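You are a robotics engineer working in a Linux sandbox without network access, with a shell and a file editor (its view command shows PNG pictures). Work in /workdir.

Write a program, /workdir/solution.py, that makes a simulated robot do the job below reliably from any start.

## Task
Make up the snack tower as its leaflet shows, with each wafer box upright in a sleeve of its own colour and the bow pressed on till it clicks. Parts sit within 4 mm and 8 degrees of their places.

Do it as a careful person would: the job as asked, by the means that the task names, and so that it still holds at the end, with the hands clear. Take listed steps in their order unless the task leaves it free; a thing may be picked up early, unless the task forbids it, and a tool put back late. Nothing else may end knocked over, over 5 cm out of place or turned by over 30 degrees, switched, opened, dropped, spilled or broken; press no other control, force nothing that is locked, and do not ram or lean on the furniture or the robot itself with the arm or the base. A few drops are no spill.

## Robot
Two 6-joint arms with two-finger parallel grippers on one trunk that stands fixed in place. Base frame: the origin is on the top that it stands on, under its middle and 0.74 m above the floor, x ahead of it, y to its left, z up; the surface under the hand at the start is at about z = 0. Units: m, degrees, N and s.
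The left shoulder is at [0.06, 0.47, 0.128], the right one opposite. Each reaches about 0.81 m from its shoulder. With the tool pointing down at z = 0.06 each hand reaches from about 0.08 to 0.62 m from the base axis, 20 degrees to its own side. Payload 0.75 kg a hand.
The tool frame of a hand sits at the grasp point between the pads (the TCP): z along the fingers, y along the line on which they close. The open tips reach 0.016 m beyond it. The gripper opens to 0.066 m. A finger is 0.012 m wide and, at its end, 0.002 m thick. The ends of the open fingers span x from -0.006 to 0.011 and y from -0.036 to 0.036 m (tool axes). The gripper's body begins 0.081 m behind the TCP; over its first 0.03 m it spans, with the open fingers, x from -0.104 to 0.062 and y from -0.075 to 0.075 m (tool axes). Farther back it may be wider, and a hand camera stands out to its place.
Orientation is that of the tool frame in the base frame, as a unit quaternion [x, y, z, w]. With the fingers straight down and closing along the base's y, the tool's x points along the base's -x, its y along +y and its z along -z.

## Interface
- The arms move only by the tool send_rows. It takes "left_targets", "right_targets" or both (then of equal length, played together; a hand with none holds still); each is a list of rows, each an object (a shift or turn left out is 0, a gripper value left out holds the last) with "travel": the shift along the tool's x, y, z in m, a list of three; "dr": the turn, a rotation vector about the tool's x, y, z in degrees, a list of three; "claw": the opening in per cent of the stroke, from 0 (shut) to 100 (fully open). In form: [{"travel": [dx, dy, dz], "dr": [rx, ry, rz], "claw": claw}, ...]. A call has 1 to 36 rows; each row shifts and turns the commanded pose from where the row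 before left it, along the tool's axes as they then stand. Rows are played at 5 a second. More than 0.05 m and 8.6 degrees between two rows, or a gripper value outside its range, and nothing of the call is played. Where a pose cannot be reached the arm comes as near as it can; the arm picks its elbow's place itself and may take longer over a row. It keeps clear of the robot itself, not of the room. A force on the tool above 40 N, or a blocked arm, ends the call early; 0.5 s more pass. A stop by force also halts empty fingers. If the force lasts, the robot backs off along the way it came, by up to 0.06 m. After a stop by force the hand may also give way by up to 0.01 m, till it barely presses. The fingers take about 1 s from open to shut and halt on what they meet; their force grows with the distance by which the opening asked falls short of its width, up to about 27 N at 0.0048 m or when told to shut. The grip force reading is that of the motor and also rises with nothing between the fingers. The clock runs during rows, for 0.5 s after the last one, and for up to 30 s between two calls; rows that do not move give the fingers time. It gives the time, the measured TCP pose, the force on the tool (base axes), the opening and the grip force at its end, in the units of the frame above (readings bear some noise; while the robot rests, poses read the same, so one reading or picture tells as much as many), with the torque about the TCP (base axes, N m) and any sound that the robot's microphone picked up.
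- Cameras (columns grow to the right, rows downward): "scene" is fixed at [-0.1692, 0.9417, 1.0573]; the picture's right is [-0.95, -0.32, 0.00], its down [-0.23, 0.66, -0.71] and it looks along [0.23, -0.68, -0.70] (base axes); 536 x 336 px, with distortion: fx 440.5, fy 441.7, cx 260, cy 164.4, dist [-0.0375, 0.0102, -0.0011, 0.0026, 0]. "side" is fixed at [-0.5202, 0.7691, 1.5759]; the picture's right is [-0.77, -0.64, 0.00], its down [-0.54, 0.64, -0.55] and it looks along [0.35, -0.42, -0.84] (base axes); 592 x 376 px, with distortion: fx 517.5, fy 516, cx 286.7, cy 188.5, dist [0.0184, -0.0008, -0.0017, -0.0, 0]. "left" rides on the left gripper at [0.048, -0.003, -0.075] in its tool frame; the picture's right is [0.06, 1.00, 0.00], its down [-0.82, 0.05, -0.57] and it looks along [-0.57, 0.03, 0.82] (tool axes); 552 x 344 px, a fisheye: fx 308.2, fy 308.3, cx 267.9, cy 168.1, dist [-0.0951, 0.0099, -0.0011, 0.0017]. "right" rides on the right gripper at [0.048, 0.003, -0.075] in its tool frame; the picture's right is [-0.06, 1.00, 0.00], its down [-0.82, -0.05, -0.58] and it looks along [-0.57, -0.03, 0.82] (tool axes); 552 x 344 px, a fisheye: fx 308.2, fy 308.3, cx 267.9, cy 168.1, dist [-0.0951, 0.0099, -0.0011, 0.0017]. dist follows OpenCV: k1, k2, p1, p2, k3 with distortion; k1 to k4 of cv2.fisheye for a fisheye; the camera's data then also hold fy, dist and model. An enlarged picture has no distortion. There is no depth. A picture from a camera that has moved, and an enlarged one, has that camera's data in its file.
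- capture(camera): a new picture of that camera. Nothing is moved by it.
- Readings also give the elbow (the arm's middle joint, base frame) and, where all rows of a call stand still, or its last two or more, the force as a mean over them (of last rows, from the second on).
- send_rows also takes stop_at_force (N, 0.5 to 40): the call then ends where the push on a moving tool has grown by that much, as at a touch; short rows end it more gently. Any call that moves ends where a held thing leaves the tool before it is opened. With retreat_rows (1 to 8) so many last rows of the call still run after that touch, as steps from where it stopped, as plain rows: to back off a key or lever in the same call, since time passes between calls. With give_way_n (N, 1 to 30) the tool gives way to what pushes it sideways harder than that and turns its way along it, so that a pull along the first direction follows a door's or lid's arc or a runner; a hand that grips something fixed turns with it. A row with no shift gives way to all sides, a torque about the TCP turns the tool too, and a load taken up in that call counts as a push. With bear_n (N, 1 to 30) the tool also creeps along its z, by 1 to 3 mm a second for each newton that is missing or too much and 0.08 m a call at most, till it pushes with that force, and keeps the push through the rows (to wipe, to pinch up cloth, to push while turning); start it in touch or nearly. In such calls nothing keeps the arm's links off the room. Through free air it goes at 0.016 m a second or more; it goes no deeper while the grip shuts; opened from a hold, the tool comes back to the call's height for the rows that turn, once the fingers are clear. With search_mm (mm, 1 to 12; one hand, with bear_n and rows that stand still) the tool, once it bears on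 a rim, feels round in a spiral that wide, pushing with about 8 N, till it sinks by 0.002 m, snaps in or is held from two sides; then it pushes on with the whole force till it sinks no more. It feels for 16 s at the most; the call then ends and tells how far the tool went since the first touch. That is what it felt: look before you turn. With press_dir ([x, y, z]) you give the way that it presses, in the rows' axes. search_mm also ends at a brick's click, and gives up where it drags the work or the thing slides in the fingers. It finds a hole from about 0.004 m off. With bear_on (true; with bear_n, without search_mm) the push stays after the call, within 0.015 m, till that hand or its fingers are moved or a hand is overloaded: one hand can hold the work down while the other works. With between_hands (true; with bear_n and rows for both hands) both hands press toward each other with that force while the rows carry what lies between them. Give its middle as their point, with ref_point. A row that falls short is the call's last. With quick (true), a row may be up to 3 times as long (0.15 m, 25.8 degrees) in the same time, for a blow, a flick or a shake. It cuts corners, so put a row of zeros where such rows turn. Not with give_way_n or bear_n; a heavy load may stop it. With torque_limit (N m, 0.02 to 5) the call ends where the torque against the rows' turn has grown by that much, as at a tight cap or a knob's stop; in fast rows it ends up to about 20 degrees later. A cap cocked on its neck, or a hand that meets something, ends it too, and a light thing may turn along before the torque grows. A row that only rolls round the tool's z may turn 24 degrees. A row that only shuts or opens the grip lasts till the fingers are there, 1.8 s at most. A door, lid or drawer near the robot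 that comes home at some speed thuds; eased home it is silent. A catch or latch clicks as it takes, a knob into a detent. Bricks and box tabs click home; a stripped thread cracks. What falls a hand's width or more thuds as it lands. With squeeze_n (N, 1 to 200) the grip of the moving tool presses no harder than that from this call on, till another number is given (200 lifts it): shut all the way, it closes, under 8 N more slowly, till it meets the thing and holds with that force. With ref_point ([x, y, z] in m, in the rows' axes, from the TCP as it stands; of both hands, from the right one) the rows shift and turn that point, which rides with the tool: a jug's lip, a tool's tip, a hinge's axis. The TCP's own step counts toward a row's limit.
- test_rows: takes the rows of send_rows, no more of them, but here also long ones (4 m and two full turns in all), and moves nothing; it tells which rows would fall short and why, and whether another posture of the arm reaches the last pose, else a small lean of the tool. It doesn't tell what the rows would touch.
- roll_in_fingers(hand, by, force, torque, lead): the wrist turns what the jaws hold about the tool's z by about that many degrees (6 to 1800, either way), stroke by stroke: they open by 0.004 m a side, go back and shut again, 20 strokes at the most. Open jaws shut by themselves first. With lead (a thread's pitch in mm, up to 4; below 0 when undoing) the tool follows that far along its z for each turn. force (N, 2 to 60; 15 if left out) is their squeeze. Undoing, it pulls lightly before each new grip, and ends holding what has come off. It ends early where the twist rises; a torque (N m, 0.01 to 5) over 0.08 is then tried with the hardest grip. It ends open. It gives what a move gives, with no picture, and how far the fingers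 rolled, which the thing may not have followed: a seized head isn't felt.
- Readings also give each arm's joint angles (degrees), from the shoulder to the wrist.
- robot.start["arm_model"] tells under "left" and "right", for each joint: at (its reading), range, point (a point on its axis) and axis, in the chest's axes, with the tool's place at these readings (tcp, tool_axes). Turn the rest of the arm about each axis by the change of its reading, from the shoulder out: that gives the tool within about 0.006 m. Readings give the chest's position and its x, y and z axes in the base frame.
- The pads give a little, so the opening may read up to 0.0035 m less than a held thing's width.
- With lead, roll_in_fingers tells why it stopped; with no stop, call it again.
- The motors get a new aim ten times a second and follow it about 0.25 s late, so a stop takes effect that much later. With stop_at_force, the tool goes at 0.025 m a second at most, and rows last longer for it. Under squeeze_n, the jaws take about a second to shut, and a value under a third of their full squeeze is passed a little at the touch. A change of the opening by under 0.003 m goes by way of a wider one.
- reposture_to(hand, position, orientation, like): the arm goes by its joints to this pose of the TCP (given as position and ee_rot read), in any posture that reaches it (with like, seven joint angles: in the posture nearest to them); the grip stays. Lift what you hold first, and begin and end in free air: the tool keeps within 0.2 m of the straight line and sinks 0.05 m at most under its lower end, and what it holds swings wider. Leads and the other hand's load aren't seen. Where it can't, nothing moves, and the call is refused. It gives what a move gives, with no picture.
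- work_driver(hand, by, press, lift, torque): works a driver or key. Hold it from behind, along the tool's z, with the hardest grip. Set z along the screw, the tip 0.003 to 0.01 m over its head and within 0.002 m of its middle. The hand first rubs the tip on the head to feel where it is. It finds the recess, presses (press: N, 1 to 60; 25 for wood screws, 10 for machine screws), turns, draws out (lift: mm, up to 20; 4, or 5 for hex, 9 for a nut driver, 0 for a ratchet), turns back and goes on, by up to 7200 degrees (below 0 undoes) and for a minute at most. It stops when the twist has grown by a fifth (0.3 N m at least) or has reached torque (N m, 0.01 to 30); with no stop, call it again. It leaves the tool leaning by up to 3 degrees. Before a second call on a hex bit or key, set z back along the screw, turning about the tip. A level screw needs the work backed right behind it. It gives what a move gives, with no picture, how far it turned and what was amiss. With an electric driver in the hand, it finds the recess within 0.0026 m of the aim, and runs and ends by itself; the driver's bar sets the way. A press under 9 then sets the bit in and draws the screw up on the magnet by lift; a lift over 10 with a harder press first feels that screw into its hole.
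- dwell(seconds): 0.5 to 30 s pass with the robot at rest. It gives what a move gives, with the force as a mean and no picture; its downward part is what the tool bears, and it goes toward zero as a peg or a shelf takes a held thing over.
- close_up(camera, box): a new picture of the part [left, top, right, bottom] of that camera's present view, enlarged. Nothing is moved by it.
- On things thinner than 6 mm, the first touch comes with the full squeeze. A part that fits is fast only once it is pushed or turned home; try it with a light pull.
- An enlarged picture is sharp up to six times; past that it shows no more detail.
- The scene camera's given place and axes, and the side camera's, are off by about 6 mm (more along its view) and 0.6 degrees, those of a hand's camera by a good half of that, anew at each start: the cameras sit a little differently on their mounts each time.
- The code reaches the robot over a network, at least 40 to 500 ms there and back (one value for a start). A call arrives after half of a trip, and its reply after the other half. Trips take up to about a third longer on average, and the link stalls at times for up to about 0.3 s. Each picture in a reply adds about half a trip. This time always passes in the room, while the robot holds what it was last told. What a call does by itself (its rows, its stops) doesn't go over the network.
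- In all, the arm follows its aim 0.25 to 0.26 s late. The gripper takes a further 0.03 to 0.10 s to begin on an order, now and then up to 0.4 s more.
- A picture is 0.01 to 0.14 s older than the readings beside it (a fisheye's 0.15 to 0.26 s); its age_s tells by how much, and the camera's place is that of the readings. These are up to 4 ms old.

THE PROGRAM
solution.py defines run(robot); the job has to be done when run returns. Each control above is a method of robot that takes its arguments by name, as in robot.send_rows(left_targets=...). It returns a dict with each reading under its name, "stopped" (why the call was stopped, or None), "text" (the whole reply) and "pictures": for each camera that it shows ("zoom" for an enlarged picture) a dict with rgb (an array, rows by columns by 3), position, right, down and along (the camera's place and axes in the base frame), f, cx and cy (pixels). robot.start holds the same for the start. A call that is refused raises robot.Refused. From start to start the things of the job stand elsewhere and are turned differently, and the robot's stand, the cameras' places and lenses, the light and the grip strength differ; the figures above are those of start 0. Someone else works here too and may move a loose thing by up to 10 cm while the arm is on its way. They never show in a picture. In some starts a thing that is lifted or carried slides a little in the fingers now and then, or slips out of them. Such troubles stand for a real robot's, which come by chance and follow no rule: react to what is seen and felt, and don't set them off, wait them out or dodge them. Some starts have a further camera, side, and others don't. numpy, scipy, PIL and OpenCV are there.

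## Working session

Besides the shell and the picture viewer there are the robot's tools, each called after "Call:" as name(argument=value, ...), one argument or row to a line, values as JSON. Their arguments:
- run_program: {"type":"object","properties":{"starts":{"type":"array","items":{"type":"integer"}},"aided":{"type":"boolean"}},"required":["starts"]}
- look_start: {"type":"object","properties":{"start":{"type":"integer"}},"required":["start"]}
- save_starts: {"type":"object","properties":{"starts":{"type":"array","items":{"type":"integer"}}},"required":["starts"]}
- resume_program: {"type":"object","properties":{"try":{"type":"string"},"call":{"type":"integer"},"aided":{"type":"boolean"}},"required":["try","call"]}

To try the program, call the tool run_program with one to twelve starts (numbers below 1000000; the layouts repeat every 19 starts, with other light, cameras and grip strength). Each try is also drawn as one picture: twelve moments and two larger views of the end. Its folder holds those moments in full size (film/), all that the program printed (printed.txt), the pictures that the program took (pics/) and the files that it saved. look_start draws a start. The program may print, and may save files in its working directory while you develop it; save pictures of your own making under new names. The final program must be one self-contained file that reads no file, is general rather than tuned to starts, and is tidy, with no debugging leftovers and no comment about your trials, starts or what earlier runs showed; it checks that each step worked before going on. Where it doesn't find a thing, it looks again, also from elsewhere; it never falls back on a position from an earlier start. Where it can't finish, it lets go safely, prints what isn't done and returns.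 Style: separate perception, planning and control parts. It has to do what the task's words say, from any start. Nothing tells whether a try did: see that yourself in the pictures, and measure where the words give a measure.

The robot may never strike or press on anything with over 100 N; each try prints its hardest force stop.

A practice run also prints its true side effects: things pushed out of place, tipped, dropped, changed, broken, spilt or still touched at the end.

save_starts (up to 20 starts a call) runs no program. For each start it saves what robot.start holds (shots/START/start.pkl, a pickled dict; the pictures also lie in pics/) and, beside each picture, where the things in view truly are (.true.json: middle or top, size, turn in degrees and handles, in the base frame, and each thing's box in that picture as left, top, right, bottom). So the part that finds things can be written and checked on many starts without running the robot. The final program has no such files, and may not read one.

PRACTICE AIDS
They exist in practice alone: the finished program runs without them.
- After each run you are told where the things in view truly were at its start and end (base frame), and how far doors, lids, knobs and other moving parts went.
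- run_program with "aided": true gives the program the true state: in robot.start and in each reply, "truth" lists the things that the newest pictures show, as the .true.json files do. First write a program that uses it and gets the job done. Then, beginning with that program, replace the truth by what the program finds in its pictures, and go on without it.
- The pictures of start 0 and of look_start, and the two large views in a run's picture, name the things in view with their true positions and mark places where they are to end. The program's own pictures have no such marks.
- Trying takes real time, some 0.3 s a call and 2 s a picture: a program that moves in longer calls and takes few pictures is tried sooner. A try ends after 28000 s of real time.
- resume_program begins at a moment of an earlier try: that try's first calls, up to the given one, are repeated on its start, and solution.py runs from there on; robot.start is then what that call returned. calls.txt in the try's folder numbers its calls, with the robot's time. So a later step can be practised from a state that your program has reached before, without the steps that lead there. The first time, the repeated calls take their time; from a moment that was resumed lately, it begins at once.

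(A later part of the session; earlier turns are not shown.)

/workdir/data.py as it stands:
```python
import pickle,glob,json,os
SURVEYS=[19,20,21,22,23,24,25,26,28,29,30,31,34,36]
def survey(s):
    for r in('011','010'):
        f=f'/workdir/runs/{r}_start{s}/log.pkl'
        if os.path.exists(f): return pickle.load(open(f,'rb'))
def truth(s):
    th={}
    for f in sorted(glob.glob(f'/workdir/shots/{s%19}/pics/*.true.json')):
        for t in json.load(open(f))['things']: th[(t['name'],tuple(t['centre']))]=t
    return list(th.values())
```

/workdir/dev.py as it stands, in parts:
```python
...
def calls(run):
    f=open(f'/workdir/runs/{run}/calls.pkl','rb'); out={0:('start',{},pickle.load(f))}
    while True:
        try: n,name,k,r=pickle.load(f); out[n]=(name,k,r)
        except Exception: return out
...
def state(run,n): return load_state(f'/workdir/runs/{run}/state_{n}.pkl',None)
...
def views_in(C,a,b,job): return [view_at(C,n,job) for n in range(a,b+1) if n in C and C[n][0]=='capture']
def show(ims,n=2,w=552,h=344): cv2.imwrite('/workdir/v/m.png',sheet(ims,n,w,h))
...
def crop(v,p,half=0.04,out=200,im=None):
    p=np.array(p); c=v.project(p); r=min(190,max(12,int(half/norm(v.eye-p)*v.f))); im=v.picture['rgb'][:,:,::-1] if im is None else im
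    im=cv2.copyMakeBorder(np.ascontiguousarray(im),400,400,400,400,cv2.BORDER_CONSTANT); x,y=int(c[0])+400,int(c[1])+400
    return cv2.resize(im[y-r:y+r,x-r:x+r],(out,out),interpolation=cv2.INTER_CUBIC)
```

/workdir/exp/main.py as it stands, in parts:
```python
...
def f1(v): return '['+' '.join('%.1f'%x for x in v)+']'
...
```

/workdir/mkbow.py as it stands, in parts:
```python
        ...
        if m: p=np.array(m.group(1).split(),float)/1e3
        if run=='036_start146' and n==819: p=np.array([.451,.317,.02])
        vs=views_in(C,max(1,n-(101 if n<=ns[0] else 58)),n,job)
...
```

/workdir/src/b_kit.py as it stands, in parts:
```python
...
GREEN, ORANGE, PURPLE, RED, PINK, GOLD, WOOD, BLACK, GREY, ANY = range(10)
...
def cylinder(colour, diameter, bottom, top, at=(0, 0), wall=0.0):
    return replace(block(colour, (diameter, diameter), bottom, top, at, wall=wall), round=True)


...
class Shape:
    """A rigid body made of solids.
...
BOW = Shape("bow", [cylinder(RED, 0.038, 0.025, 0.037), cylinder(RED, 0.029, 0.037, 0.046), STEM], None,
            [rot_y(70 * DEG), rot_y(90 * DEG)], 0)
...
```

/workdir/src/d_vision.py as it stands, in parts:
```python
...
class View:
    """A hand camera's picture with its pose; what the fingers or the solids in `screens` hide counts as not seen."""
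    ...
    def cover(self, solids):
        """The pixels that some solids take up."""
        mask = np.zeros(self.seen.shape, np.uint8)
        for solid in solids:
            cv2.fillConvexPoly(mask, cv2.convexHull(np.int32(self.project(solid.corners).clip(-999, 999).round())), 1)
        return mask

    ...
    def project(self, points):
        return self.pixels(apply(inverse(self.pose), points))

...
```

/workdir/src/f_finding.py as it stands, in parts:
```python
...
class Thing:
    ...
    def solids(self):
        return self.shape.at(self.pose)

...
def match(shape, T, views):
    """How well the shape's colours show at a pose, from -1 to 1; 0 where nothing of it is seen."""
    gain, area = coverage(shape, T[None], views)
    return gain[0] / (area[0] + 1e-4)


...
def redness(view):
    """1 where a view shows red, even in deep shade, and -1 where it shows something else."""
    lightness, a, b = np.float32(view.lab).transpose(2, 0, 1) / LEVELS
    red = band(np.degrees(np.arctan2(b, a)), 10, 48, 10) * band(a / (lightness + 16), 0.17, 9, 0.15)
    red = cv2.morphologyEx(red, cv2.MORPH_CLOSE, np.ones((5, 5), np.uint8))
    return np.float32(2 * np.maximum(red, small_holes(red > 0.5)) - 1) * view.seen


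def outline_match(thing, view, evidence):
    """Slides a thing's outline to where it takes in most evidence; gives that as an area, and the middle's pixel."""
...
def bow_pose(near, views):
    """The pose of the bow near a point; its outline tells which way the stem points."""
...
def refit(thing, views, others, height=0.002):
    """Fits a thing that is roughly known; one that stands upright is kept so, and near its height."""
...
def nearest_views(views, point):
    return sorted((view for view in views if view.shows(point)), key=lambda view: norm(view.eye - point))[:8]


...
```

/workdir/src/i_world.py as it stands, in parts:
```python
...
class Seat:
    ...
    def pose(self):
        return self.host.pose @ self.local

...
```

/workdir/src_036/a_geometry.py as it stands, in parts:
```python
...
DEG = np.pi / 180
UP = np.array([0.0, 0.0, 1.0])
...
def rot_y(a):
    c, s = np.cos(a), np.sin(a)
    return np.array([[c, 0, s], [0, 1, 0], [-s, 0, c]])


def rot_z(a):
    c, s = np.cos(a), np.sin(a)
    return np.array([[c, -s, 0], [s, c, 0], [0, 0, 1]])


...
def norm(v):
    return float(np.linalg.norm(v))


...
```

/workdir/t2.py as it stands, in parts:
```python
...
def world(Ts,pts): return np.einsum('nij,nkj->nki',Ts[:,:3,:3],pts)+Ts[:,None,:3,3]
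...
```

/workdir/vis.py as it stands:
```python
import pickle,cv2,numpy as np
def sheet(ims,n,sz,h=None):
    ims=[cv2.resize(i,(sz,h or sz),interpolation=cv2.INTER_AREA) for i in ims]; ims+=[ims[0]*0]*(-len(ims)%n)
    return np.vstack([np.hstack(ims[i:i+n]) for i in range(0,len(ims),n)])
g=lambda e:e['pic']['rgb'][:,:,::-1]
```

```bash
cd /workdir; for d in runs/037_*; do echo "== $d"; awk '/DROP/{f=1} f' $d/log.txt | awk '/TRUTH ribbon/{t=$0; sub(/.*TRUTH ribbon bow/,"",t); next} /PRINT|STOP|REFUSED|END|Traceback|====|bow_pose|inspect/{s=$0; sub(/ t[0-9]+ c[0-9]+/,"",s); print s, "  T:", t}' | cut -c1-170; done
```

```text
== runs/037_start146
#172 PRINT DROP bow [450.4 133.3 220.3]   T: 
#177 PRINT Trying again: the bow has slipped.    T:  [383.0 132.0 34.0] tilt 149
#238 bow_pose [268.7 3.0 205.8] tilt 70 views 3   T:  [383.0 132.0 34.0] tilt 149
#238 bow_pose [382.9 130.0 37.7] tilt 135 views 6   T:  [383.0 132.0 34.0] tilt 149
#245 bow_pose [385.3 129.2 38.7] tilt 135 views 2   T:  [383.0 132.0 34.0] tilt 149
#245 inspect bo[385.8 128.7 35.8]L tilt 138   T:  [383.0 132.0 34.0] tilt 149
#245 next_move ==== left bo[385.8 128.7 35.8]L w40 lean130 cost2.8 -> [479.1 333.7 18.9] ground   T:  [383.0 132.0 34.0] tilt 149
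#245 next_move ==== left bo[385.8 128.7 35.8]L w40 lean130 cost2.8 -> [479.1 333.7 18.9] ground   T:  [383.0 132.0 34.0] tilt 149
#276 bow_pose [476.8 306.6 24.7] tilt 100 views 2   T:  [475.0 310.0 22.0] tilt 108
#276 inspect bo[477.9 306.1 20.6]L tilt 97   T:  [475.0 310.0 22.0] tilt 108
#276 next_move ==== left bo[477.9 306.1 20.6]L w40 lean45 cost2.8 -> [489.0 313.7 -0.1] ground   T:  [475.0 310.0 22.0] tilt 108
#281 next_move ==== left bo[480.4 322.1 22.4]L w40 lean90 cost1.9 -> [488.8 283.7 18.9] ground   T:  [475.0 310.0 22.0] tilt 108
#285 next_move ==== left bo[475.4 310.2 22.5]L w40 lean-90 cost1.9 -> [489.4 383.7 18.9] ground   T:  [475.0 310.0 22.0] tilt 108
#317 bow_pose [496.7 393.9 21.3] tilt 70 views 2   T:  [496.0 401.0 17.0] tilt 73
#317 inspect bo[496.9 396.0 18.3]L tilt 69   T:  [496.0 401.0 17.0] tilt 73
#317 next_move ==== left bo[496.9 396.0 18.3]L w40 lean24 cost1.4 -> [268.7 3.2 182.8] seat   T:  [496.0 401.0 17.0] tilt 73
#389 END 000000110000 rss 311   T:  [272.0 5.0 205.0] tilt 0
== runs/037_start19
#164 PRINT DROP bow [343.1 28.2 210.6]   T: 
#169 PRINT Trying again: the bow has slipped.    T:  [424.0 34.0 28.0] tilt 135
#230 bow_pose [429.9 37.4 33.1] tilt 135 views 6   T:  [424.0 34.0 28.0] tilt 135
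#237 bow_pose [427.4 37.3 30.0] tilt 135 views 2   T:  [424.0 34.0 28.0] tilt 135
#237 inspect bo[427.7 35.7 26.3]L tilt 133   T:  [424.0 34.0 28.0] tilt 135
#237 next_move ==== left bo[427.7 35.7 26.3]L w40 lean-130 cost5.0 -> [430.9 427.4 18.9] ground   T:  [424.0 34.0 28.0] tilt 135
#237 next_move ==== left bo[427.7 35.7 26.3]L w40 lean-130 cost5.0 -> [430.9 427.4 18.9] ground   T:  [424.0 34.0 28.0] tilt 135
#272 bow_pose [430.1 436.4 19.1] tilt 70 views 2   T:  [430.0 437.0 18.0] tilt 70
#272 inspect bo[430.0 437.7 18.7]L tilt 68   T:  [430.0 437.0 18.0] tilt 70
#272 next_move ==== left bo[430.0 437.7 18.7]L w40 lean24 cost1.3 -> [227.2 15.6 183.2] seat   T:  [430.0 437.0 18.0] tilt 70
#381 END 000000110000 rss 301   T:  [225.0 14.0 205.0] tilt 0
== runs/037_start21
#168 PRINT DROP bow [598.9 330.5 174.2]   T: 
#173 PRINT Trying again: the bow has slipped.    T:  [596.0 324.0 24.0] tilt 0
#234 bow_pose [358.6 -18.0 199.3] tilt 135 views 4   T:  [596.0 324.0 24.0] tilt 0
#234 bow_pose [604.8 327.7 18.1] tilt 0 views 6   T:  [596.0 324.0 24.0] tilt 0
#234 next_move ==== left bo[604.4 327.4 23.0] w40 lean24 cost1.0 -> [360.5 -7.3 181.7] seat   T:  [596.0 324.0 24.0] tilt 0
#302 END 000000110000 rss 312   T:  [353.0 -11.0 205.0] tilt 0
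== runs/037_start23
#161 PRINT DROP bow [264.5 122.7 233.0]   T: 
#166 PRINT Trying again: the bow has slipped.    T:  [267.0 110.0 33.0] tilt 158
#228 bow_pose [269.4 111.7 38.7] tilt 180 views 8   T:  [267.0 110.0 33.0] tilt 158
#235 bow_pose [270.5 110.9 24.1] tilt 0 views 2   T:  [267.0 110.0 33.0] tilt 158
#235 inspect bo[269.0 111.4 32.0] tilt 0   T:  [267.0 110.0 33.0] tilt 158
#235 next_move ==== left bo[269.0 111.4 32.0] w40 lean8 cost0.6 -> [192.9 -7.7 182.7] seat   T:  [267.0 110.0 33.0] tilt 158
#235 next_move ==== left bo[269.0 111.4 32.0] w40 lean8 cost0.6 -> [192.9 -7.7 182.7] seat   T:  [267.0 110.0 33.0] tilt 158
#341 PRINT Trying again: the bow has swung too far in the fingers.    T:  [192.0 3.0 242.0] tilt 74
#417 bow_pose [90.2 175.1 23.6] tilt 180 views 7   T:  [89.0 176.0 24.0] tilt 180
#424 bow_pose [91.4 174.9 25.7] tilt 180 views 2   T:  [89.0 176.0 24.0] tilt 180
#424 inspect bo[91.7 174.5 23.4]L tilt 178   T:  [89.0 176.0 24.0] tilt 180
#424 next_move ==== left bo[91.7 174.5 23.4]L w40 lean-140 cost3.8 -> [81.4 283.1 19.0] ground   T:  [89.0 176.0 24.0] tilt 180
#424 next_move ==== left bo[91.7 174.5 23.4]L w40 lean-140 cost3.8 -> [81.4 283.1 19.0] ground   T:  [89.0 176.0 24.0] tilt 180
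#456 bow_pose [68.3 280.8 15.5] tilt 70 views 2   T:  [65.0 280.0 18.0] tilt 71
#456 inspect bo[68.9 281.4 17.9]L tilt 76   T:  [65.0 280.0 18.0] tilt 71
#456 next_move ==== left bo[68.9 281.4 17.9]L w40 lean24 cost2.7 -> [194.1 -9.5 182.9] seat   T:  [65.0 280.0 18.0] tilt 71
#533 END 000000110000 rss 298   T:  [188.0 -9.0 205.0] tilt 0
== runs/037_start24
#174 PRINT DROP bow [380.2 143.4 236.1]   T: 
#179 PRINT Trying again: the bow has slipped.    T:  [373.0 144.0 33.0] tilt 0
#241 bow_pose [261.0 16.9 205.4] tilt 100 views 3   T:  [373.0 144.0 33.0] tilt 0
#241 bow_pose [379.5 145.0 32.8] tilt 0 views 8   T:  [373.0 144.0 33.0] tilt 0
#241 next_move ==== left bo[380.8 145.6 32.0] w40 lean8 cost0.5 -> [260.9 17.3 182.4] seat   T:  [373.0 144.0 33.0] tilt 0
#308 END 000000110000 rss 311   T:  [253.0 19.0 205.0] tilt 0
== runs/037_start28
#164 PRINT DROP bow [451.6 280.8 221.4]   T: 
#169 PRINT Trying again: the bow has slipped.    T:  [454.0 277.0 33.0] tilt 0
#230 bow_pose [450.8 281.8 31.2] tilt 0 views 3   T:  [454.0 277.0 33.0] tilt 0
#230 next_move ==== left bo[451.0 281.6 32.0] w40 lean-8 cost0.5 -> [211.5 43.6 181.1] seat   T:  [454.0 277.0 33.0] tilt 0
#295 END 000000110000 rss 300   T:  [214.0 43.0 205.0] tilt 0
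== runs/037_start31
#164 PRINT DROP bow [230.8 113.2 236.7]   T: 
#169 PRINT Trying again: the bow has slipped.    T:  [1.0 102.0 18.0] tilt 71
#230 bow_pose [192.8 -9.8 206.2] tilt 100 views 5   T:  [1.0 102.0 18.0] tilt 71
#230 bow_pose [358.2 -482.0 21.5] tilt 70 views 4   T:  [1.0 102.0 18.0] tilt 71
#230 bow_pose [424.1 -498.1 25.2] tilt 70 views 3   T:  [1.0 102.0 18.0] tilt 71
#230 bow_pose [414.0 -507.5 -4.5] tilt 70 views 6   T:  [1.0 102.0 18.0] tilt 71
#230 bow_pose [441.8 -551.8 -7.9] tilt 70 views 3   T:  [1.0 102.0 18.0] tilt 71
#230 bow_pose [433.6 -473.9 13.1] tilt 70 views 6   T:  [1.0 102.0 18.0] tilt 71
#230 bow_pose [1.0 102.1 19.1] tilt 70 views 8   T:  [1.0 102.0 18.0] tilt 71
#284 bow_pose [194.4 -6.2 202.3] tilt 100 views 7   T:  [1.0 102.0 18.0] tilt 71
#284 bow_pose [361.9 -479.9 22.9] tilt 70 views 8   T:  [1.0 102.0 18.0] tilt 71
#284 bow_pose [432.5 -519.4 -0.9] tilt 70 views 8   T:  [1.0 102.0 18.0] tilt 71
#284 bow_pose [1.0 102.5 17.7] tilt 70 views 7   T:  [1.0 102.0 18.0] tilt 71
#284 bow_pose [416.5 -511.7 -13.6] tilt 70 views 8   T:  [1.0 102.0 18.0] tilt 71
#284 bow_pose [385.2 -511.0 7.9] tilt 70 views 8   T:  [1.0 102.0 18.0] tilt 71
#284 bow_pose [441.3 -477.8 5.6] tilt 70 views 8   T:  [1.0 102.0 18.0] tilt 71
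#284 PRINT Trying again: no way is found to bring a bow to its place.    T:  [1.0 102.0 18.0] tilt 71
#342 bow_pose [190.4 -2.8 202.6] tilt 135 views 3   T:  [1.0 102.0 18.0] tilt 71
#342 bow_pose [0.8 102.5 18.4] tilt 70 views 8   T:  [1.0 102.0 18.0] tilt 71
#349 bow_pose [2.9 102.1 20.8] tilt 70 views 2   T:  [1.0 102.0 18.0] tilt 71
#349 inspect bo[3.3 101.7 18.3]L tilt 69   T:  [1.0 102.0 18.0] tilt 71
#349 next_move ==== left bo[3.3 101.7 18.3]L w40 lean24 cost1.4 -> [192.1 -9.2 182.7] seat   T:  [1.0 102.0 18.0] tilt 71
#349 next_move ==== left bo[3.3 101.7 18.3]L w40 lean24 cost1.4 -> [192.1 -9.2 182.7] seat   T:  [1.0 102.0 18.0] tilt 71
#420 END 000000110000 rss 367   T:  [192.0 -11.0 205.0] tilt 0
== runs/037_start54
#164 PRINT DROP bow [209.3 1.9 246.0]   T: 
#169 PRINT Trying again: the bow has slipped.    T:  [205.0 -1.0 207.0] tilt 20
#230 bow_pose [211.6 4.9 202.1] tilt 0 views 3   T:  [209.0 5.0 206.0] tilt 0
#230 next_move ==== right bo[209.8 4.4 200.9] w40 lean8 cost1.5 -> [211.3 5.6 182.0] seat   T:  [209.0 5.0 206.0] tilt 0
#299 END 000000110000 rss 300   T:  [209.0 5.0 205.0] tilt 0
```

```bash
cd /workdir; export OMP_NUM_THREADS=1 OPENBLAS_NUM_THREADS=1; cat > mkbow2.py <<'E'
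exec(open('/workdir/dev.py').read())
import re,os
out=[]
for d in sorted(glob.glob('/workdir/runs/%s*/calls.pkl'%sys.argv[1])):
    run=d.split('/')[-2]; C=calls(run); ns=sorted(int(f.split('_')[-1][:-4]) for f in glob.glob(f'/workdir/runs/{run}/state_*.pkl')); job=state(run,ns[0]); tr=None; cache={}
    for l in open(f'/workdir/runs/{run}/log.txt'):
        if 'TRUTH ribbon' in l: tr=np.array(re.search(r'\[(.*?)\]',l).group(1).split(),float)/1e3,float(l.split()[-1])
        if 'bow_pose' not in l: continue
        n=int(l.split()[0][1:]); p=np.array(re.search(r'\[(.*?)\]',l).group(1).split(),float)/1e3; k=int(l.split()[-1])
        if n not in cache: cache={n:views_in(C,max(1,n-(101 if n<=ns[0] else 58)),n,job) if k>2 else views_in(C,n-9,n,job)[-2:]}
        vs=cache[n]
        for v in vs: v.screens=job.world.leaflet.solids[:1] if job.world.leaflet else []
        vs=nearest_views(vs,p)
        if len(vs)>1: out.append((run,n,p,tr,[(v.picture,(v.lab,v.seen),v.tool,v.pose,None) for v in vs]))
        if len(vs)>1:
            f=refit(Thing(BOW,bow_pose(p,vs)),vs,[t for t in job.world.things if t.shape is not BOW]); print(run,n,f1(p*1e3),'REAL' if norm(p-tr[0])<.02 else 'fake',tr[1],len(vs),'q%.2f m%.2f'%(f.quality,match(BOW,f.pose,vs)),flush=True)
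pickle.dump(out,open('/workdir/bow_%s.pkl'%sys.argv[1],'wb'))
E
python3 mkbow2.py 037; awk -F'[# ]' '$2>=272' runs/037_start19/log.txt | grep -v "TRUTH upper" | cut -c1-200 | head -60
```

```text
037_start146 102 [512.6 218.6 22.3] REAL 0.0 8 q0.40 m0.85
037_start146 238 [268.7 3.0 205.8] fake 149.0 3 q0.10 m-0.98
037_start146 238 [382.9 130.0 37.7] REAL 149.0 6 q0.38 m0.65
037_start146 245 [385.3 129.2 38.7] REAL 149.0 2 q0.49 m0.83
037_start146 276 [476.8 306.6 24.7] REAL 108.0 2 q0.50 m0.88
037_start146 317 [496.7 393.9 21.3] REAL 73.0 2 q0.43 m0.72
037_start19 96 [378.5 22.4 30.6] REAL 0.0 8 q0.48 m0.89
037_start19 230 [429.9 37.4 33.1] REAL 135.0 7 q0.41 m0.76
037_start19 237 [427.4 37.3 30.0] REAL 135.0 2 q0.61 m0.89
037_start19 272 [430.1 436.4 19.1] REAL 70.0 2 q0.62 m0.90
037_start21 102 [597.7 329.7 20.5] REAL 0.0 8 q0.47 m0.70
037_start21 234 [358.6 -18.0 199.3] fake 0.0 4 q0.08 m-0.98
037_start21 234 [604.8 327.7 18.1] REAL 0.0 6 q0.47 m0.62
037_start23 90 [270.7 157.2 30.0] REAL 0.0 8 q0.44 m0.92
037_start23 228 [269.4 111.7 38.7] REAL 158.0 8 q0.33 m0.38
037_start23 235 [270.5 110.9 24.1] REAL 158.0 2 q0.46 m0.82
037_start23 417 [90.2 175.1 23.6] REAL 180.0 7 q0.40 m0.47
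037_start23 424 [91.4 174.9 25.7] REAL 180.0 2 q0.71 m0.91
037_start23 456 [68.3 280.8 15.5] REAL 71.0 2 q0.57 m0.75
037_start24 102 [427.9 299.2 21.1] REAL 0.0 8 q0.48 m0.86
037_start24 241 [261.0 16.9 205.4] fake 0.0 3 q0.07 m-0.95
037_start24 241 [379.5 145.0 32.8] REAL 0.0 8 q0.35 m0.57
037_start28 96 [450.7 281.8 31.5] REAL 0.0 8 q0.44 m0.76
037_start28 230 [450.8 281.8 31.2] REAL 0.0 4 q0.38 m0.75
037_start31 93 [164.8 356.0 22.1] REAL 0.0 8 q0.44 m0.77
037_start31 230 [192.8 -9.8 206.2] fake 71.0 5 q0.09 m-0.98
037_start31 230 [358.2 -482.0 21.5] fake 71.0 4 q0.21 m0.22
037_start31 230 [424.1 -498.1 25.2] fake 71.0 5 q0.15 m-0.19
037_start31 230 [414.0 -507.5 -4.5] fake 71.0 6 q0.15 m-0.24
037_start31 230 [441.8 -551.8 -7.9] fake 71.0 6 q0.11 m-0.46
037_start31 230 [433.6 -473.9 13.1] fake 71.0 6 q0.13 m-0.43
037_start31 230 [1.0 102.1 19.1] REAL 71.0 8 q0.22 m-0.17
037_start31 284 [194.4 -6.2 202.3] fake 71.0 4 q0.08 m-0.98
037_start31 284 [361.9 -479.9 22.9] fake 71.0 7 q0.18 m-0.24
037_start31 284 [432.5 -519.4 -0.9] fake 71.0 8 q0.11 m-0.43
037_start31 284 [1.0 102.5 17.7] REAL 71.0 5 q0.31 m0.56
037_start31 284 [416.5 -511.7 -13.6] fake 71.0 8 q0.12 m-0.33
037_start31 284 [385.2 -511.0 7.9] fake 71.0 8 q0.15 m-0.25
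037_start31 284 [441.3 -477.8 5.6] fake 71.0 8 q0.11 m-0.64
037_start31 342 [190.4 -2.8 202.6] fake 71.0 3 q0.08 m-0.97
037_start31 342 [0.8 102.5 18.4] REAL 71.0 8 q0.38 m0.59
037_start31 349 [2.9 102.1 20.8] REAL 71.0 2 q0.56 m0.84
037_start54 96 [167.3 -139.9 30.6] REAL 0.0 8 q0.51 m0.92
037_start54 230 [211.6 4.9 202.1] REAL 0.0 3 q0.53 m0.90
#272 t447 c35 bow_pose [430.1 436.4 19.1] tilt 70 views 2
#272 t447 c36 confirm bo[433.5 450.2 18.9]L True q0.63 n87 [-12.2 -7.7 -8.9 21.3 -7.2 -25.1]
#272 t447 c36 inspect bo[430.0 437.7 18.7]L tilt 68
#272 t447 c36 next_move ==== left bo[430.0 437.7 18.7]L w40 lean24 cost1.3 -> [227.2 15.6 183.2] seat
#278 t461 c36 confirm bo[430.0 437.7 18.7]L True q0.63 n18 [1.7 2.7 0.2 1.2 -0.5 2.5]
#283 t466 c36 lower left -0.2 n3 F[1.4 0.2 4.3] op56.2 end [0.7 1.6]
#285 t469 c36 TRUTH ribbon bow [430.0 438.0 17.0] tilt 72
#285 t469 c36 set_fingers 0.0 -> 39.5 F22.1
#286 t470 c36 TRUTH ribbon bow [432.0 438.0 46.0] tilt 72
#287 t470 c36 find_held q0.57 n20 [1.4 0.0 2.9 0.0 -0.0 0.0] from [0.9 0.0 -1.0 0.0 0.0 0.0]
#289 t479 c36 TRUTH ribbon bow [225.0 14.0 230.0] tilt 14
#290 t480 c36 TRUTH ribbon bow [224.0 14.0 231.0] tilt 14
#291 t480 c36 TRUTH ribbon bow [224.0 13.0 231.0] tilt 14
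#291 t480 c37 find_held q0.52 n19 [1.8 -0.0 7.0 0.0 -0.0 -0.0] from [1.4 0.0 2.9 0.0 -0.0 0.0]
#293 t482 c37 TRUTH ribbon bow [225.0 13.0 231.0] tilt 14
#294 t486 c37 TRUTH ribbon bow [225.0 12.0 231.0] tilt 14
#295 t486 c37 sight_host q0.47 n212 [-1.0 -0.6 0.6 0.9 -0.2 0.1]
#298 t493 c38 sight_host q0.71 n197 [-1.5 -1.2 -2.6 -0.1 -0.5 0.3]
#298 t493 c38 find_held q0.52 n81 [5.5 -2.0 4.7 2.8 -16.7 2.1] from [1.8 -0.0 7.0 0.0 -0.0 -0.0]
#298 t493 c38 find_stem q0.24 n18 [-5.8 -3.0 -3.0 -0.8 15.8 -1.2]
#299 t496 c38 TRUTH ribbon bow [226.0 18.0 227.0] tilt 13
#300 t497 c38 TRUTH ribbon bow [225.0 16.0 231.0] tilt 14
#301 t498 c38 TRUTH ribbon bow [225.0 15.0 224.0] tilt 13
#302 t499 c38 TRUTH ribbon bow [225.0 17.0 221.0] tilt 13
#303 t500 c38 TRUTH ribbon bow [224.0 17.0 218.0] tilt 13
#304 t501 c38 TRUTH ribbon bow [225.0 16.0 216.0] tilt 13
#305 t502 c38 TRUTH ribbon bow [224.0 15.0 216.0] tilt 13
#305 t502 c38 lower left 9.6 n5 F[2.1 -1.7 13.6] op38.2 rim10 14:1.6 8:1.4 4:0.7 1:0.8 -0:0.8 -0:2.2
#306 t504 c38 TRUTH ribbon bow [224.0 15.0 228.0] tilt 13
#308 t505 c39 TRUTH ribbon bow [226.0 18.0 228.0] tilt 13
#309 t505 c39 find_held q0.50 n27 [0.9 0.0 7.3 2.8 -16.8 2.1] from [2.0 -0.0 6.5 2.8 -16.7 2.1]
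#312 t510 c39 TRUTH ribbon bow [226.0 19.0 228.0] tilt 13
#313 t510 c40 sight_host q0.69 n212 [0.1 -4.0 2.0 0.5 -0.4 0.0]
#315 t516 c40 TRUTH ribbon bow [226.0 19.0 229.0] tilt 13
#316 t516 c40 sight_host q0.54 n222 [1.8 -3.8 4.1 0.8 0.1 -0.3]
#316 t516 c40 find_held q0.54 n101 [0.2 -0.4 5.0 6.1 -14.3 4.3] from [0.9 0.0 7.3 2.8 -16.8 2.1]
#316 t516 c40 find_stem q0.65 n26 [2.6 0.8 -3.0 0.7 2.0 0.8]
#317 t518 c40 TRUTH ribbon bow [225.0 17.0 225.0] tilt 7
#318 t519 c40 TRUTH ribbon bow [222.0 19.0 218.0] tilt 5
#319 t520 c40 TRUTH ribbon bow [224.0 17.0 217.0] tilt 6
#320 t521 c40 TRUTH ribbon bow [223.0 17.0 217.0] tilt 6
#321 t522 c40 TRUTH ribbon bow [223.0 16.0 217.0] tilt 6
#322 t524 c40 TRUTH ribbon bow [224.0 16.0 217.0] tilt 6
#323 t525 c40 TRUTH ribbon bow [225.0 13.0 217.0] tilt 7
#324 t526 c40 TRUTH ribbon bow [225.0 14.0 216.0] tilt 7
#327 t529 c40 TRUTH ribbon bow [224.0 14.0 216.0] tilt 7
#327 t529 c40 lower left 13.2 n10 F[5.3 -5.3 13.9] op38.1 rim10 13:1.2 6:4.6 5:2.0 5:2.3 4:1.9 5:1.0 5:2.5 4:1.7 4:1.6 4:1.6 3:1.5
#328 t531 c40 TRUTH ribbon bow [224.0 15.0 226.0] tilt 7
#330 t532 c41 TRUTH ribbon bow [225.0 16.0 226.0] tilt 6
#331 t532 c41 find_held q0.42 n28 [2.2 0.1 5.2 6.9 -12.3 4.8] from [2.4 0.2 5.5 6.9 -12.3 4.8]
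#332 t534 c41 TRUTH ribbon bow [225.0 16.0 227.0] tilt 7
#334 t538 c41 TRUTH ribbon bow [225.0 16.0 226.0] tilt 7
#335 t538 c42 sight_host q0.63 n210 [1.1 -2.0 4.7 0.7 -0.4 -0.1]
#337 t543 c42 TRUTH ribbon bow [225.0 15.0 226.0] tilt 6
#338 t543 c42 sight_host q0.54 n219 [1.8 -1.0 8.1 0.8 0.5 -0.2]
#338 t543 c43 find_held q0.56 n99 [1.5 -0.3 8.8 8.6 -13.2 5.8] from [2.2 0.1 5.2 6.9 -12.3 4.8]
#338 t543 c43 find_stem q0.69 n24 [0.7 -0.8 -2.1 -1.4 2.1 -0.7]
#339 t545 c43 TRUTH ribbon bow [223.0 16.0 226.0] tilt 5
#340 t546 c43 TRUTH ribbon bow [222.0 17.0 221.0] tilt 5
#341 t547 c43 TRUTH ribbon bow [222.0 17.0 217.0] tilt 5
```

```bash
cd /workdir; export OMP_NUM_THREADS=1 OPENBLAS_NUM_THREADS=1; cat > t_bow5.py <<'E'
exec(open('/workdir/dev.py').read())
def mk(e):
    v=View.__new__(View); v.picture,(v.lab,v.seen),v.tool,v.pose,ev=e; v.f=v.picture['f']; v.screens=[]; return v
TL=(0,25,45,70,90,110,135,157,180)
ATT=[(0,0),(180,0)]+[(t,y) for t in TL[1:-1] for y in range(0,360,15)]
D=[(r,n,p,tr[1],es) for r,n,p,tr,es in pickle.load(open('bow_037.pkl','rb')) if norm(p-tr[0])<.02]
D+=[(r,n,p,0 if r!='036_start146' or n<800 else 180 if n<1000 else 55,es) for r,n,p,es in pickle.load(open('bow_035.pkl','rb'))]
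ims=[]
for run,n,p,tl,es in D:
    vs=[mk(e) for e in es]; evs=[redness(v) for v in vs]
    opts=[Thing(BOW,pose(p,rot_z(y*DEG)@rot_y(t*DEG))@pose(-UP*.023)) for t,y in ATT]
    M=np.array([[outline_match(o,v,e) for v,e in zip(vs,evs)] for o in opts]); S=M[...,0].mean(1); b=S.argmax(); top=S[b]*1e6; S=S/S[b]*100
    print(run[2:],n,len(vs),'true %3.0f got %3d'%(tl,ATT[b][0]),'%4.0f'%top,' '.join('%3.0f'%(max(s for s,a in zip(S,ATT) if a[0]==t)) for t in TL))
    if run=='037_start23' and n==235:
        for k,v in enumerate(vs):
            m=v.cover(opts[b].solids); sh=M[b,k,1:]-v.project(p); m=np.roll(m,(round(sh[1]),round(sh[0])),(0,1))
            e=np.repeat((evs[k]*127+128).astype(np.uint8)[...,None],3,2); cv2.drawContours(e,cv2.findContours(m,0,1)[0],-1,(0,0,255))
            ims+=[crop(v,p,.045,250),crop(v,p,.045,250,e)]
show(ims,4,250,250)
E
python3 t_bow5.py
```

```text
7_start146 102 8 true   0 got   0 1216 100  96  92  88  85  86  89  92  90
7_start146 238 6 true 149 got 157 1093  84  85  85  80  84  88 100 100  91
7_start146 245 2 true 149 got 157 1236  80  86  84  81  82  87  97 100  83
7_start146 276 2 true 108 got 110 1201  85  85  81  87  95 100  90  84  76
7_start146 317 2 true  73 got  70 1154  90  96  99 100  94  92  83  86  84
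7_start19 96 8 true   0 got   0 1227 100  97  96  90  81  86  92  92  87
7_start19 230 7 true 135 got 135  944  79  84  83  81  88  93 100  89  78
7_start19 237 2 true 135 got 135 1244  78  82  81  85  91  97 100  95  82
7_start19 272 2 true  70 got  70 1168  82  91  94 100  90  85  83  86  79
7_start21 102 8 true   0 got   0 1008 100  96  92  90  84  87  90  90  85
7_start21 234 6 true   0 got   0 1127 100  95  92  90  85  88  90  89  80
7_start23 90 8 true   0 got   0 1232 100  95  90  85  83  83  88  91  90
7_start23 228 8 true 158 got 157  630  86  88  84  76  73  76  89 100  93
7_start23 235 2 true 158 got 157 1215  95  99  97  91  89  89  92 100  92
7_start23 417 7 true 180 got 180  805  96  94  90  83  81  83  88  93 100
7_start23 424 2 true 180 got 180 1288  88  88  83  82  80  79  82  87 100
7_start23 456 2 true  71 got  70 1239  80  86  93 100  94  86  77  78  73
7_start24 102 8 true   0 got   0 1170 100  98  94  88  85  86  91  92  88
7_start24 241 8 true   0 got   0  486 100  97  90  80  79  83  88  84  78
7_start28 96 8 true   0 got   0  973 100  99  95  87  82  85  92  94  89
7_start28 230 4 true   0 got   0  853 100  97  90  83  80  82  88  91  89
7_start31 93 8 true   0 got   0 1201 100  93  87  82  79  81  85  86  85
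7_start31 230 8 true  71 got  70  278  65  78  89 100  96  90  75  68  61
7_start31 284 5 true  71 got  70  421  88  90  92 100  93  88  84  71  70
7_start31 342 8 true  71 got  70  840  80  87  94 100 100  94  87  82  77
7_start31 349 2 true  71 got  70 1213  85  91  95 100  95  86  84  84  80
7_start54 96 8 true   0 got   0 1162 100  99  94  84  81  84  91  95  92
7_start54 230 3 true   0 got   0 1243 100  93  84  76  76  78  79  82  81
5_start146 102 8 true   0 got   0 1057 100  97  93  88  86  87  92  92  90
5_start153 98 8 true   0 got   0 1224 100  95  91  87  86  85  88  90  88
5_start155 102 8 true   0 got   0 1227 100  94  93  88  86  88  89  89  86
5_start159 96 8 true   0 got   0 1093 100  98  94  86  80  82  91  94  93
5_start160 96 8 true   0 got   0 1116 100  96  92  88  85  84  87  89  87
5_start160 417 8 true   0 got   0 1068 100  94  90  86  85  87  87  89  87
5_start162 102 8 true   0 got   0 1173 100  96  93  89  86  87  90  90  83
5_start162 446 8 true   0 got   0 1072 100  92  88  85  83  83  85  87  87
5_start163 96 8 true   0 got   0 1172 100  99  96  87  83  87  93  95  91
5_start165 102 8 true   0 got   0 1124 100  96  92  87  85  86  90  91  89
5_start166 99 8 true   0 got  25  915  99 100  99  93  85  88  96  96  92
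5_start168 174 8 true   0 got   0 1117 100  97  93  83  81  85  91  94  93
5_start168 528 8 true   0 got   0  823 100  95  92  86  84  84  88  88  88
6_start146 102 8 true   0 got   0 1063 100  96  92  88  85  86  90  92  89
6_start146 505 4 true   0 got   0 1220 100  97  94  93  86  91  92  90  86
6_start146 559 5 true   0 got   0 1265 100  93  91  89  93  87  88  89  84
6_start146 730 3 true   0 got   0 1222 100  97  95  94  90  89  92  91  85
6_start146 819 5 true 180 got 180 1213  83  86  84  80  79  81  84  91 100
6_start146 873 8 true 180 got 180 1055  91  92  91  86  83  85  90  92 100
6_start146 986 4 true 180 got 180  985  93  91  86  84  80  82  85  93 100
6_start146 1102 4 true  55 got  45  756  89  97 100  94  91  88  87  91  91
6_start165 102 8 true   0 got   0 1126 100  96  92  87  85  86  90  91  88
6_start184 102 8 true   0 got   0 1096 100  96  93  88  86  86  91  91  89
```

View /workdir/v/m.png

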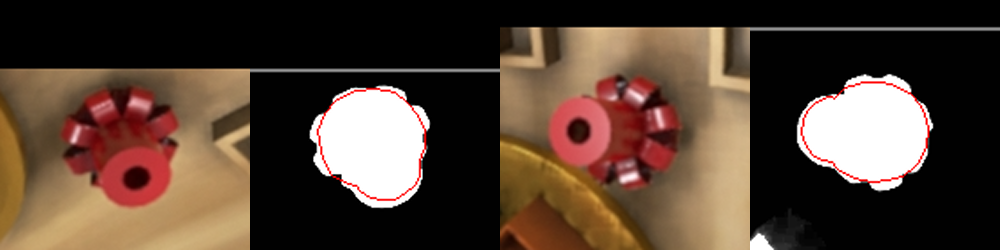

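```bash
cd /workdir; export OMP_NUM_THREADS=1 OPENBLAS_NUM_THREADS=1; cat > t_bow6.py <<'E'
exec(open('t_bow5.py').read().split('ims=[]')[0])
TL=(0,45,70,90,110,135,157,180)
ATT=[(0,0),(180,0)]+[(t,y) for t in TL[1:-1] for y in range(0,360,15)]
def shape(d1,z0,z1,d2,z2,ds): return Shape('b',[cylinder(RED,d1,z0,z1),cylinder(RED,d2,z1,z2),cylinder(RED,ds,0,z0)])
D=[(r,n,p,tl,[mk(e) for e in es]) for r,n,p,tl,es in D if len(es)<8 or tl>0 or '166' in r]
for name,Sh in (('BOW',BOW),('wide',shape(.040,.026,.036,.028,.045,.0215)),('wider',shape(.041,.026,.037,.030,.046,.0225)),('w4',shape(.042,.027,.037,.032,.046,.023))):
    mg=[]
    for run,n,p,tl,vs in D:
        evs=[redness(v) for v in vs]
        opts=[Thing(Sh,pose(p,rot_z(y*DEG)@rot_y(t*DEG))@pose(-UP*.023)) for t,y in ATT]
        S=np.array([[outline_match(o,v,e)[0] for v,e in zip(vs,evs)] for o in opts]).mean(1); ok=np.array([abs(a[0]-tl)<30 for a in ATT]); mg.append(100*(S[ok].max()/S[~ok].max()-1))
    print(name,'%.1f'%np.mean(mg),' '.join('%2.0f'%m for m in mg))
E
python3 t_bow6.py
```

```text
BOW 10.9 10 15 15  9 13 10 17  9 17  3  4 13 16 10 11 14  6 16 19  0  6  8  6 18 10  8 10
wide 12.1 11 15 15 11 15 13 18 10 19  3  9 16 17 11 14 13  7 16 21  2  6  9  6 18 10 12 10
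wider 10.9 12 15 18  9 13 13 11  7 19  7  9 14 17  8 18 11  5 15 20  0  4  7  2 16 10 13  4
w4 10.2 12 14 17  9 14 13  8  3 19 10  8 15 17  4 20  8  6 13 20 -1  2  5  1 14  9 14  2
```

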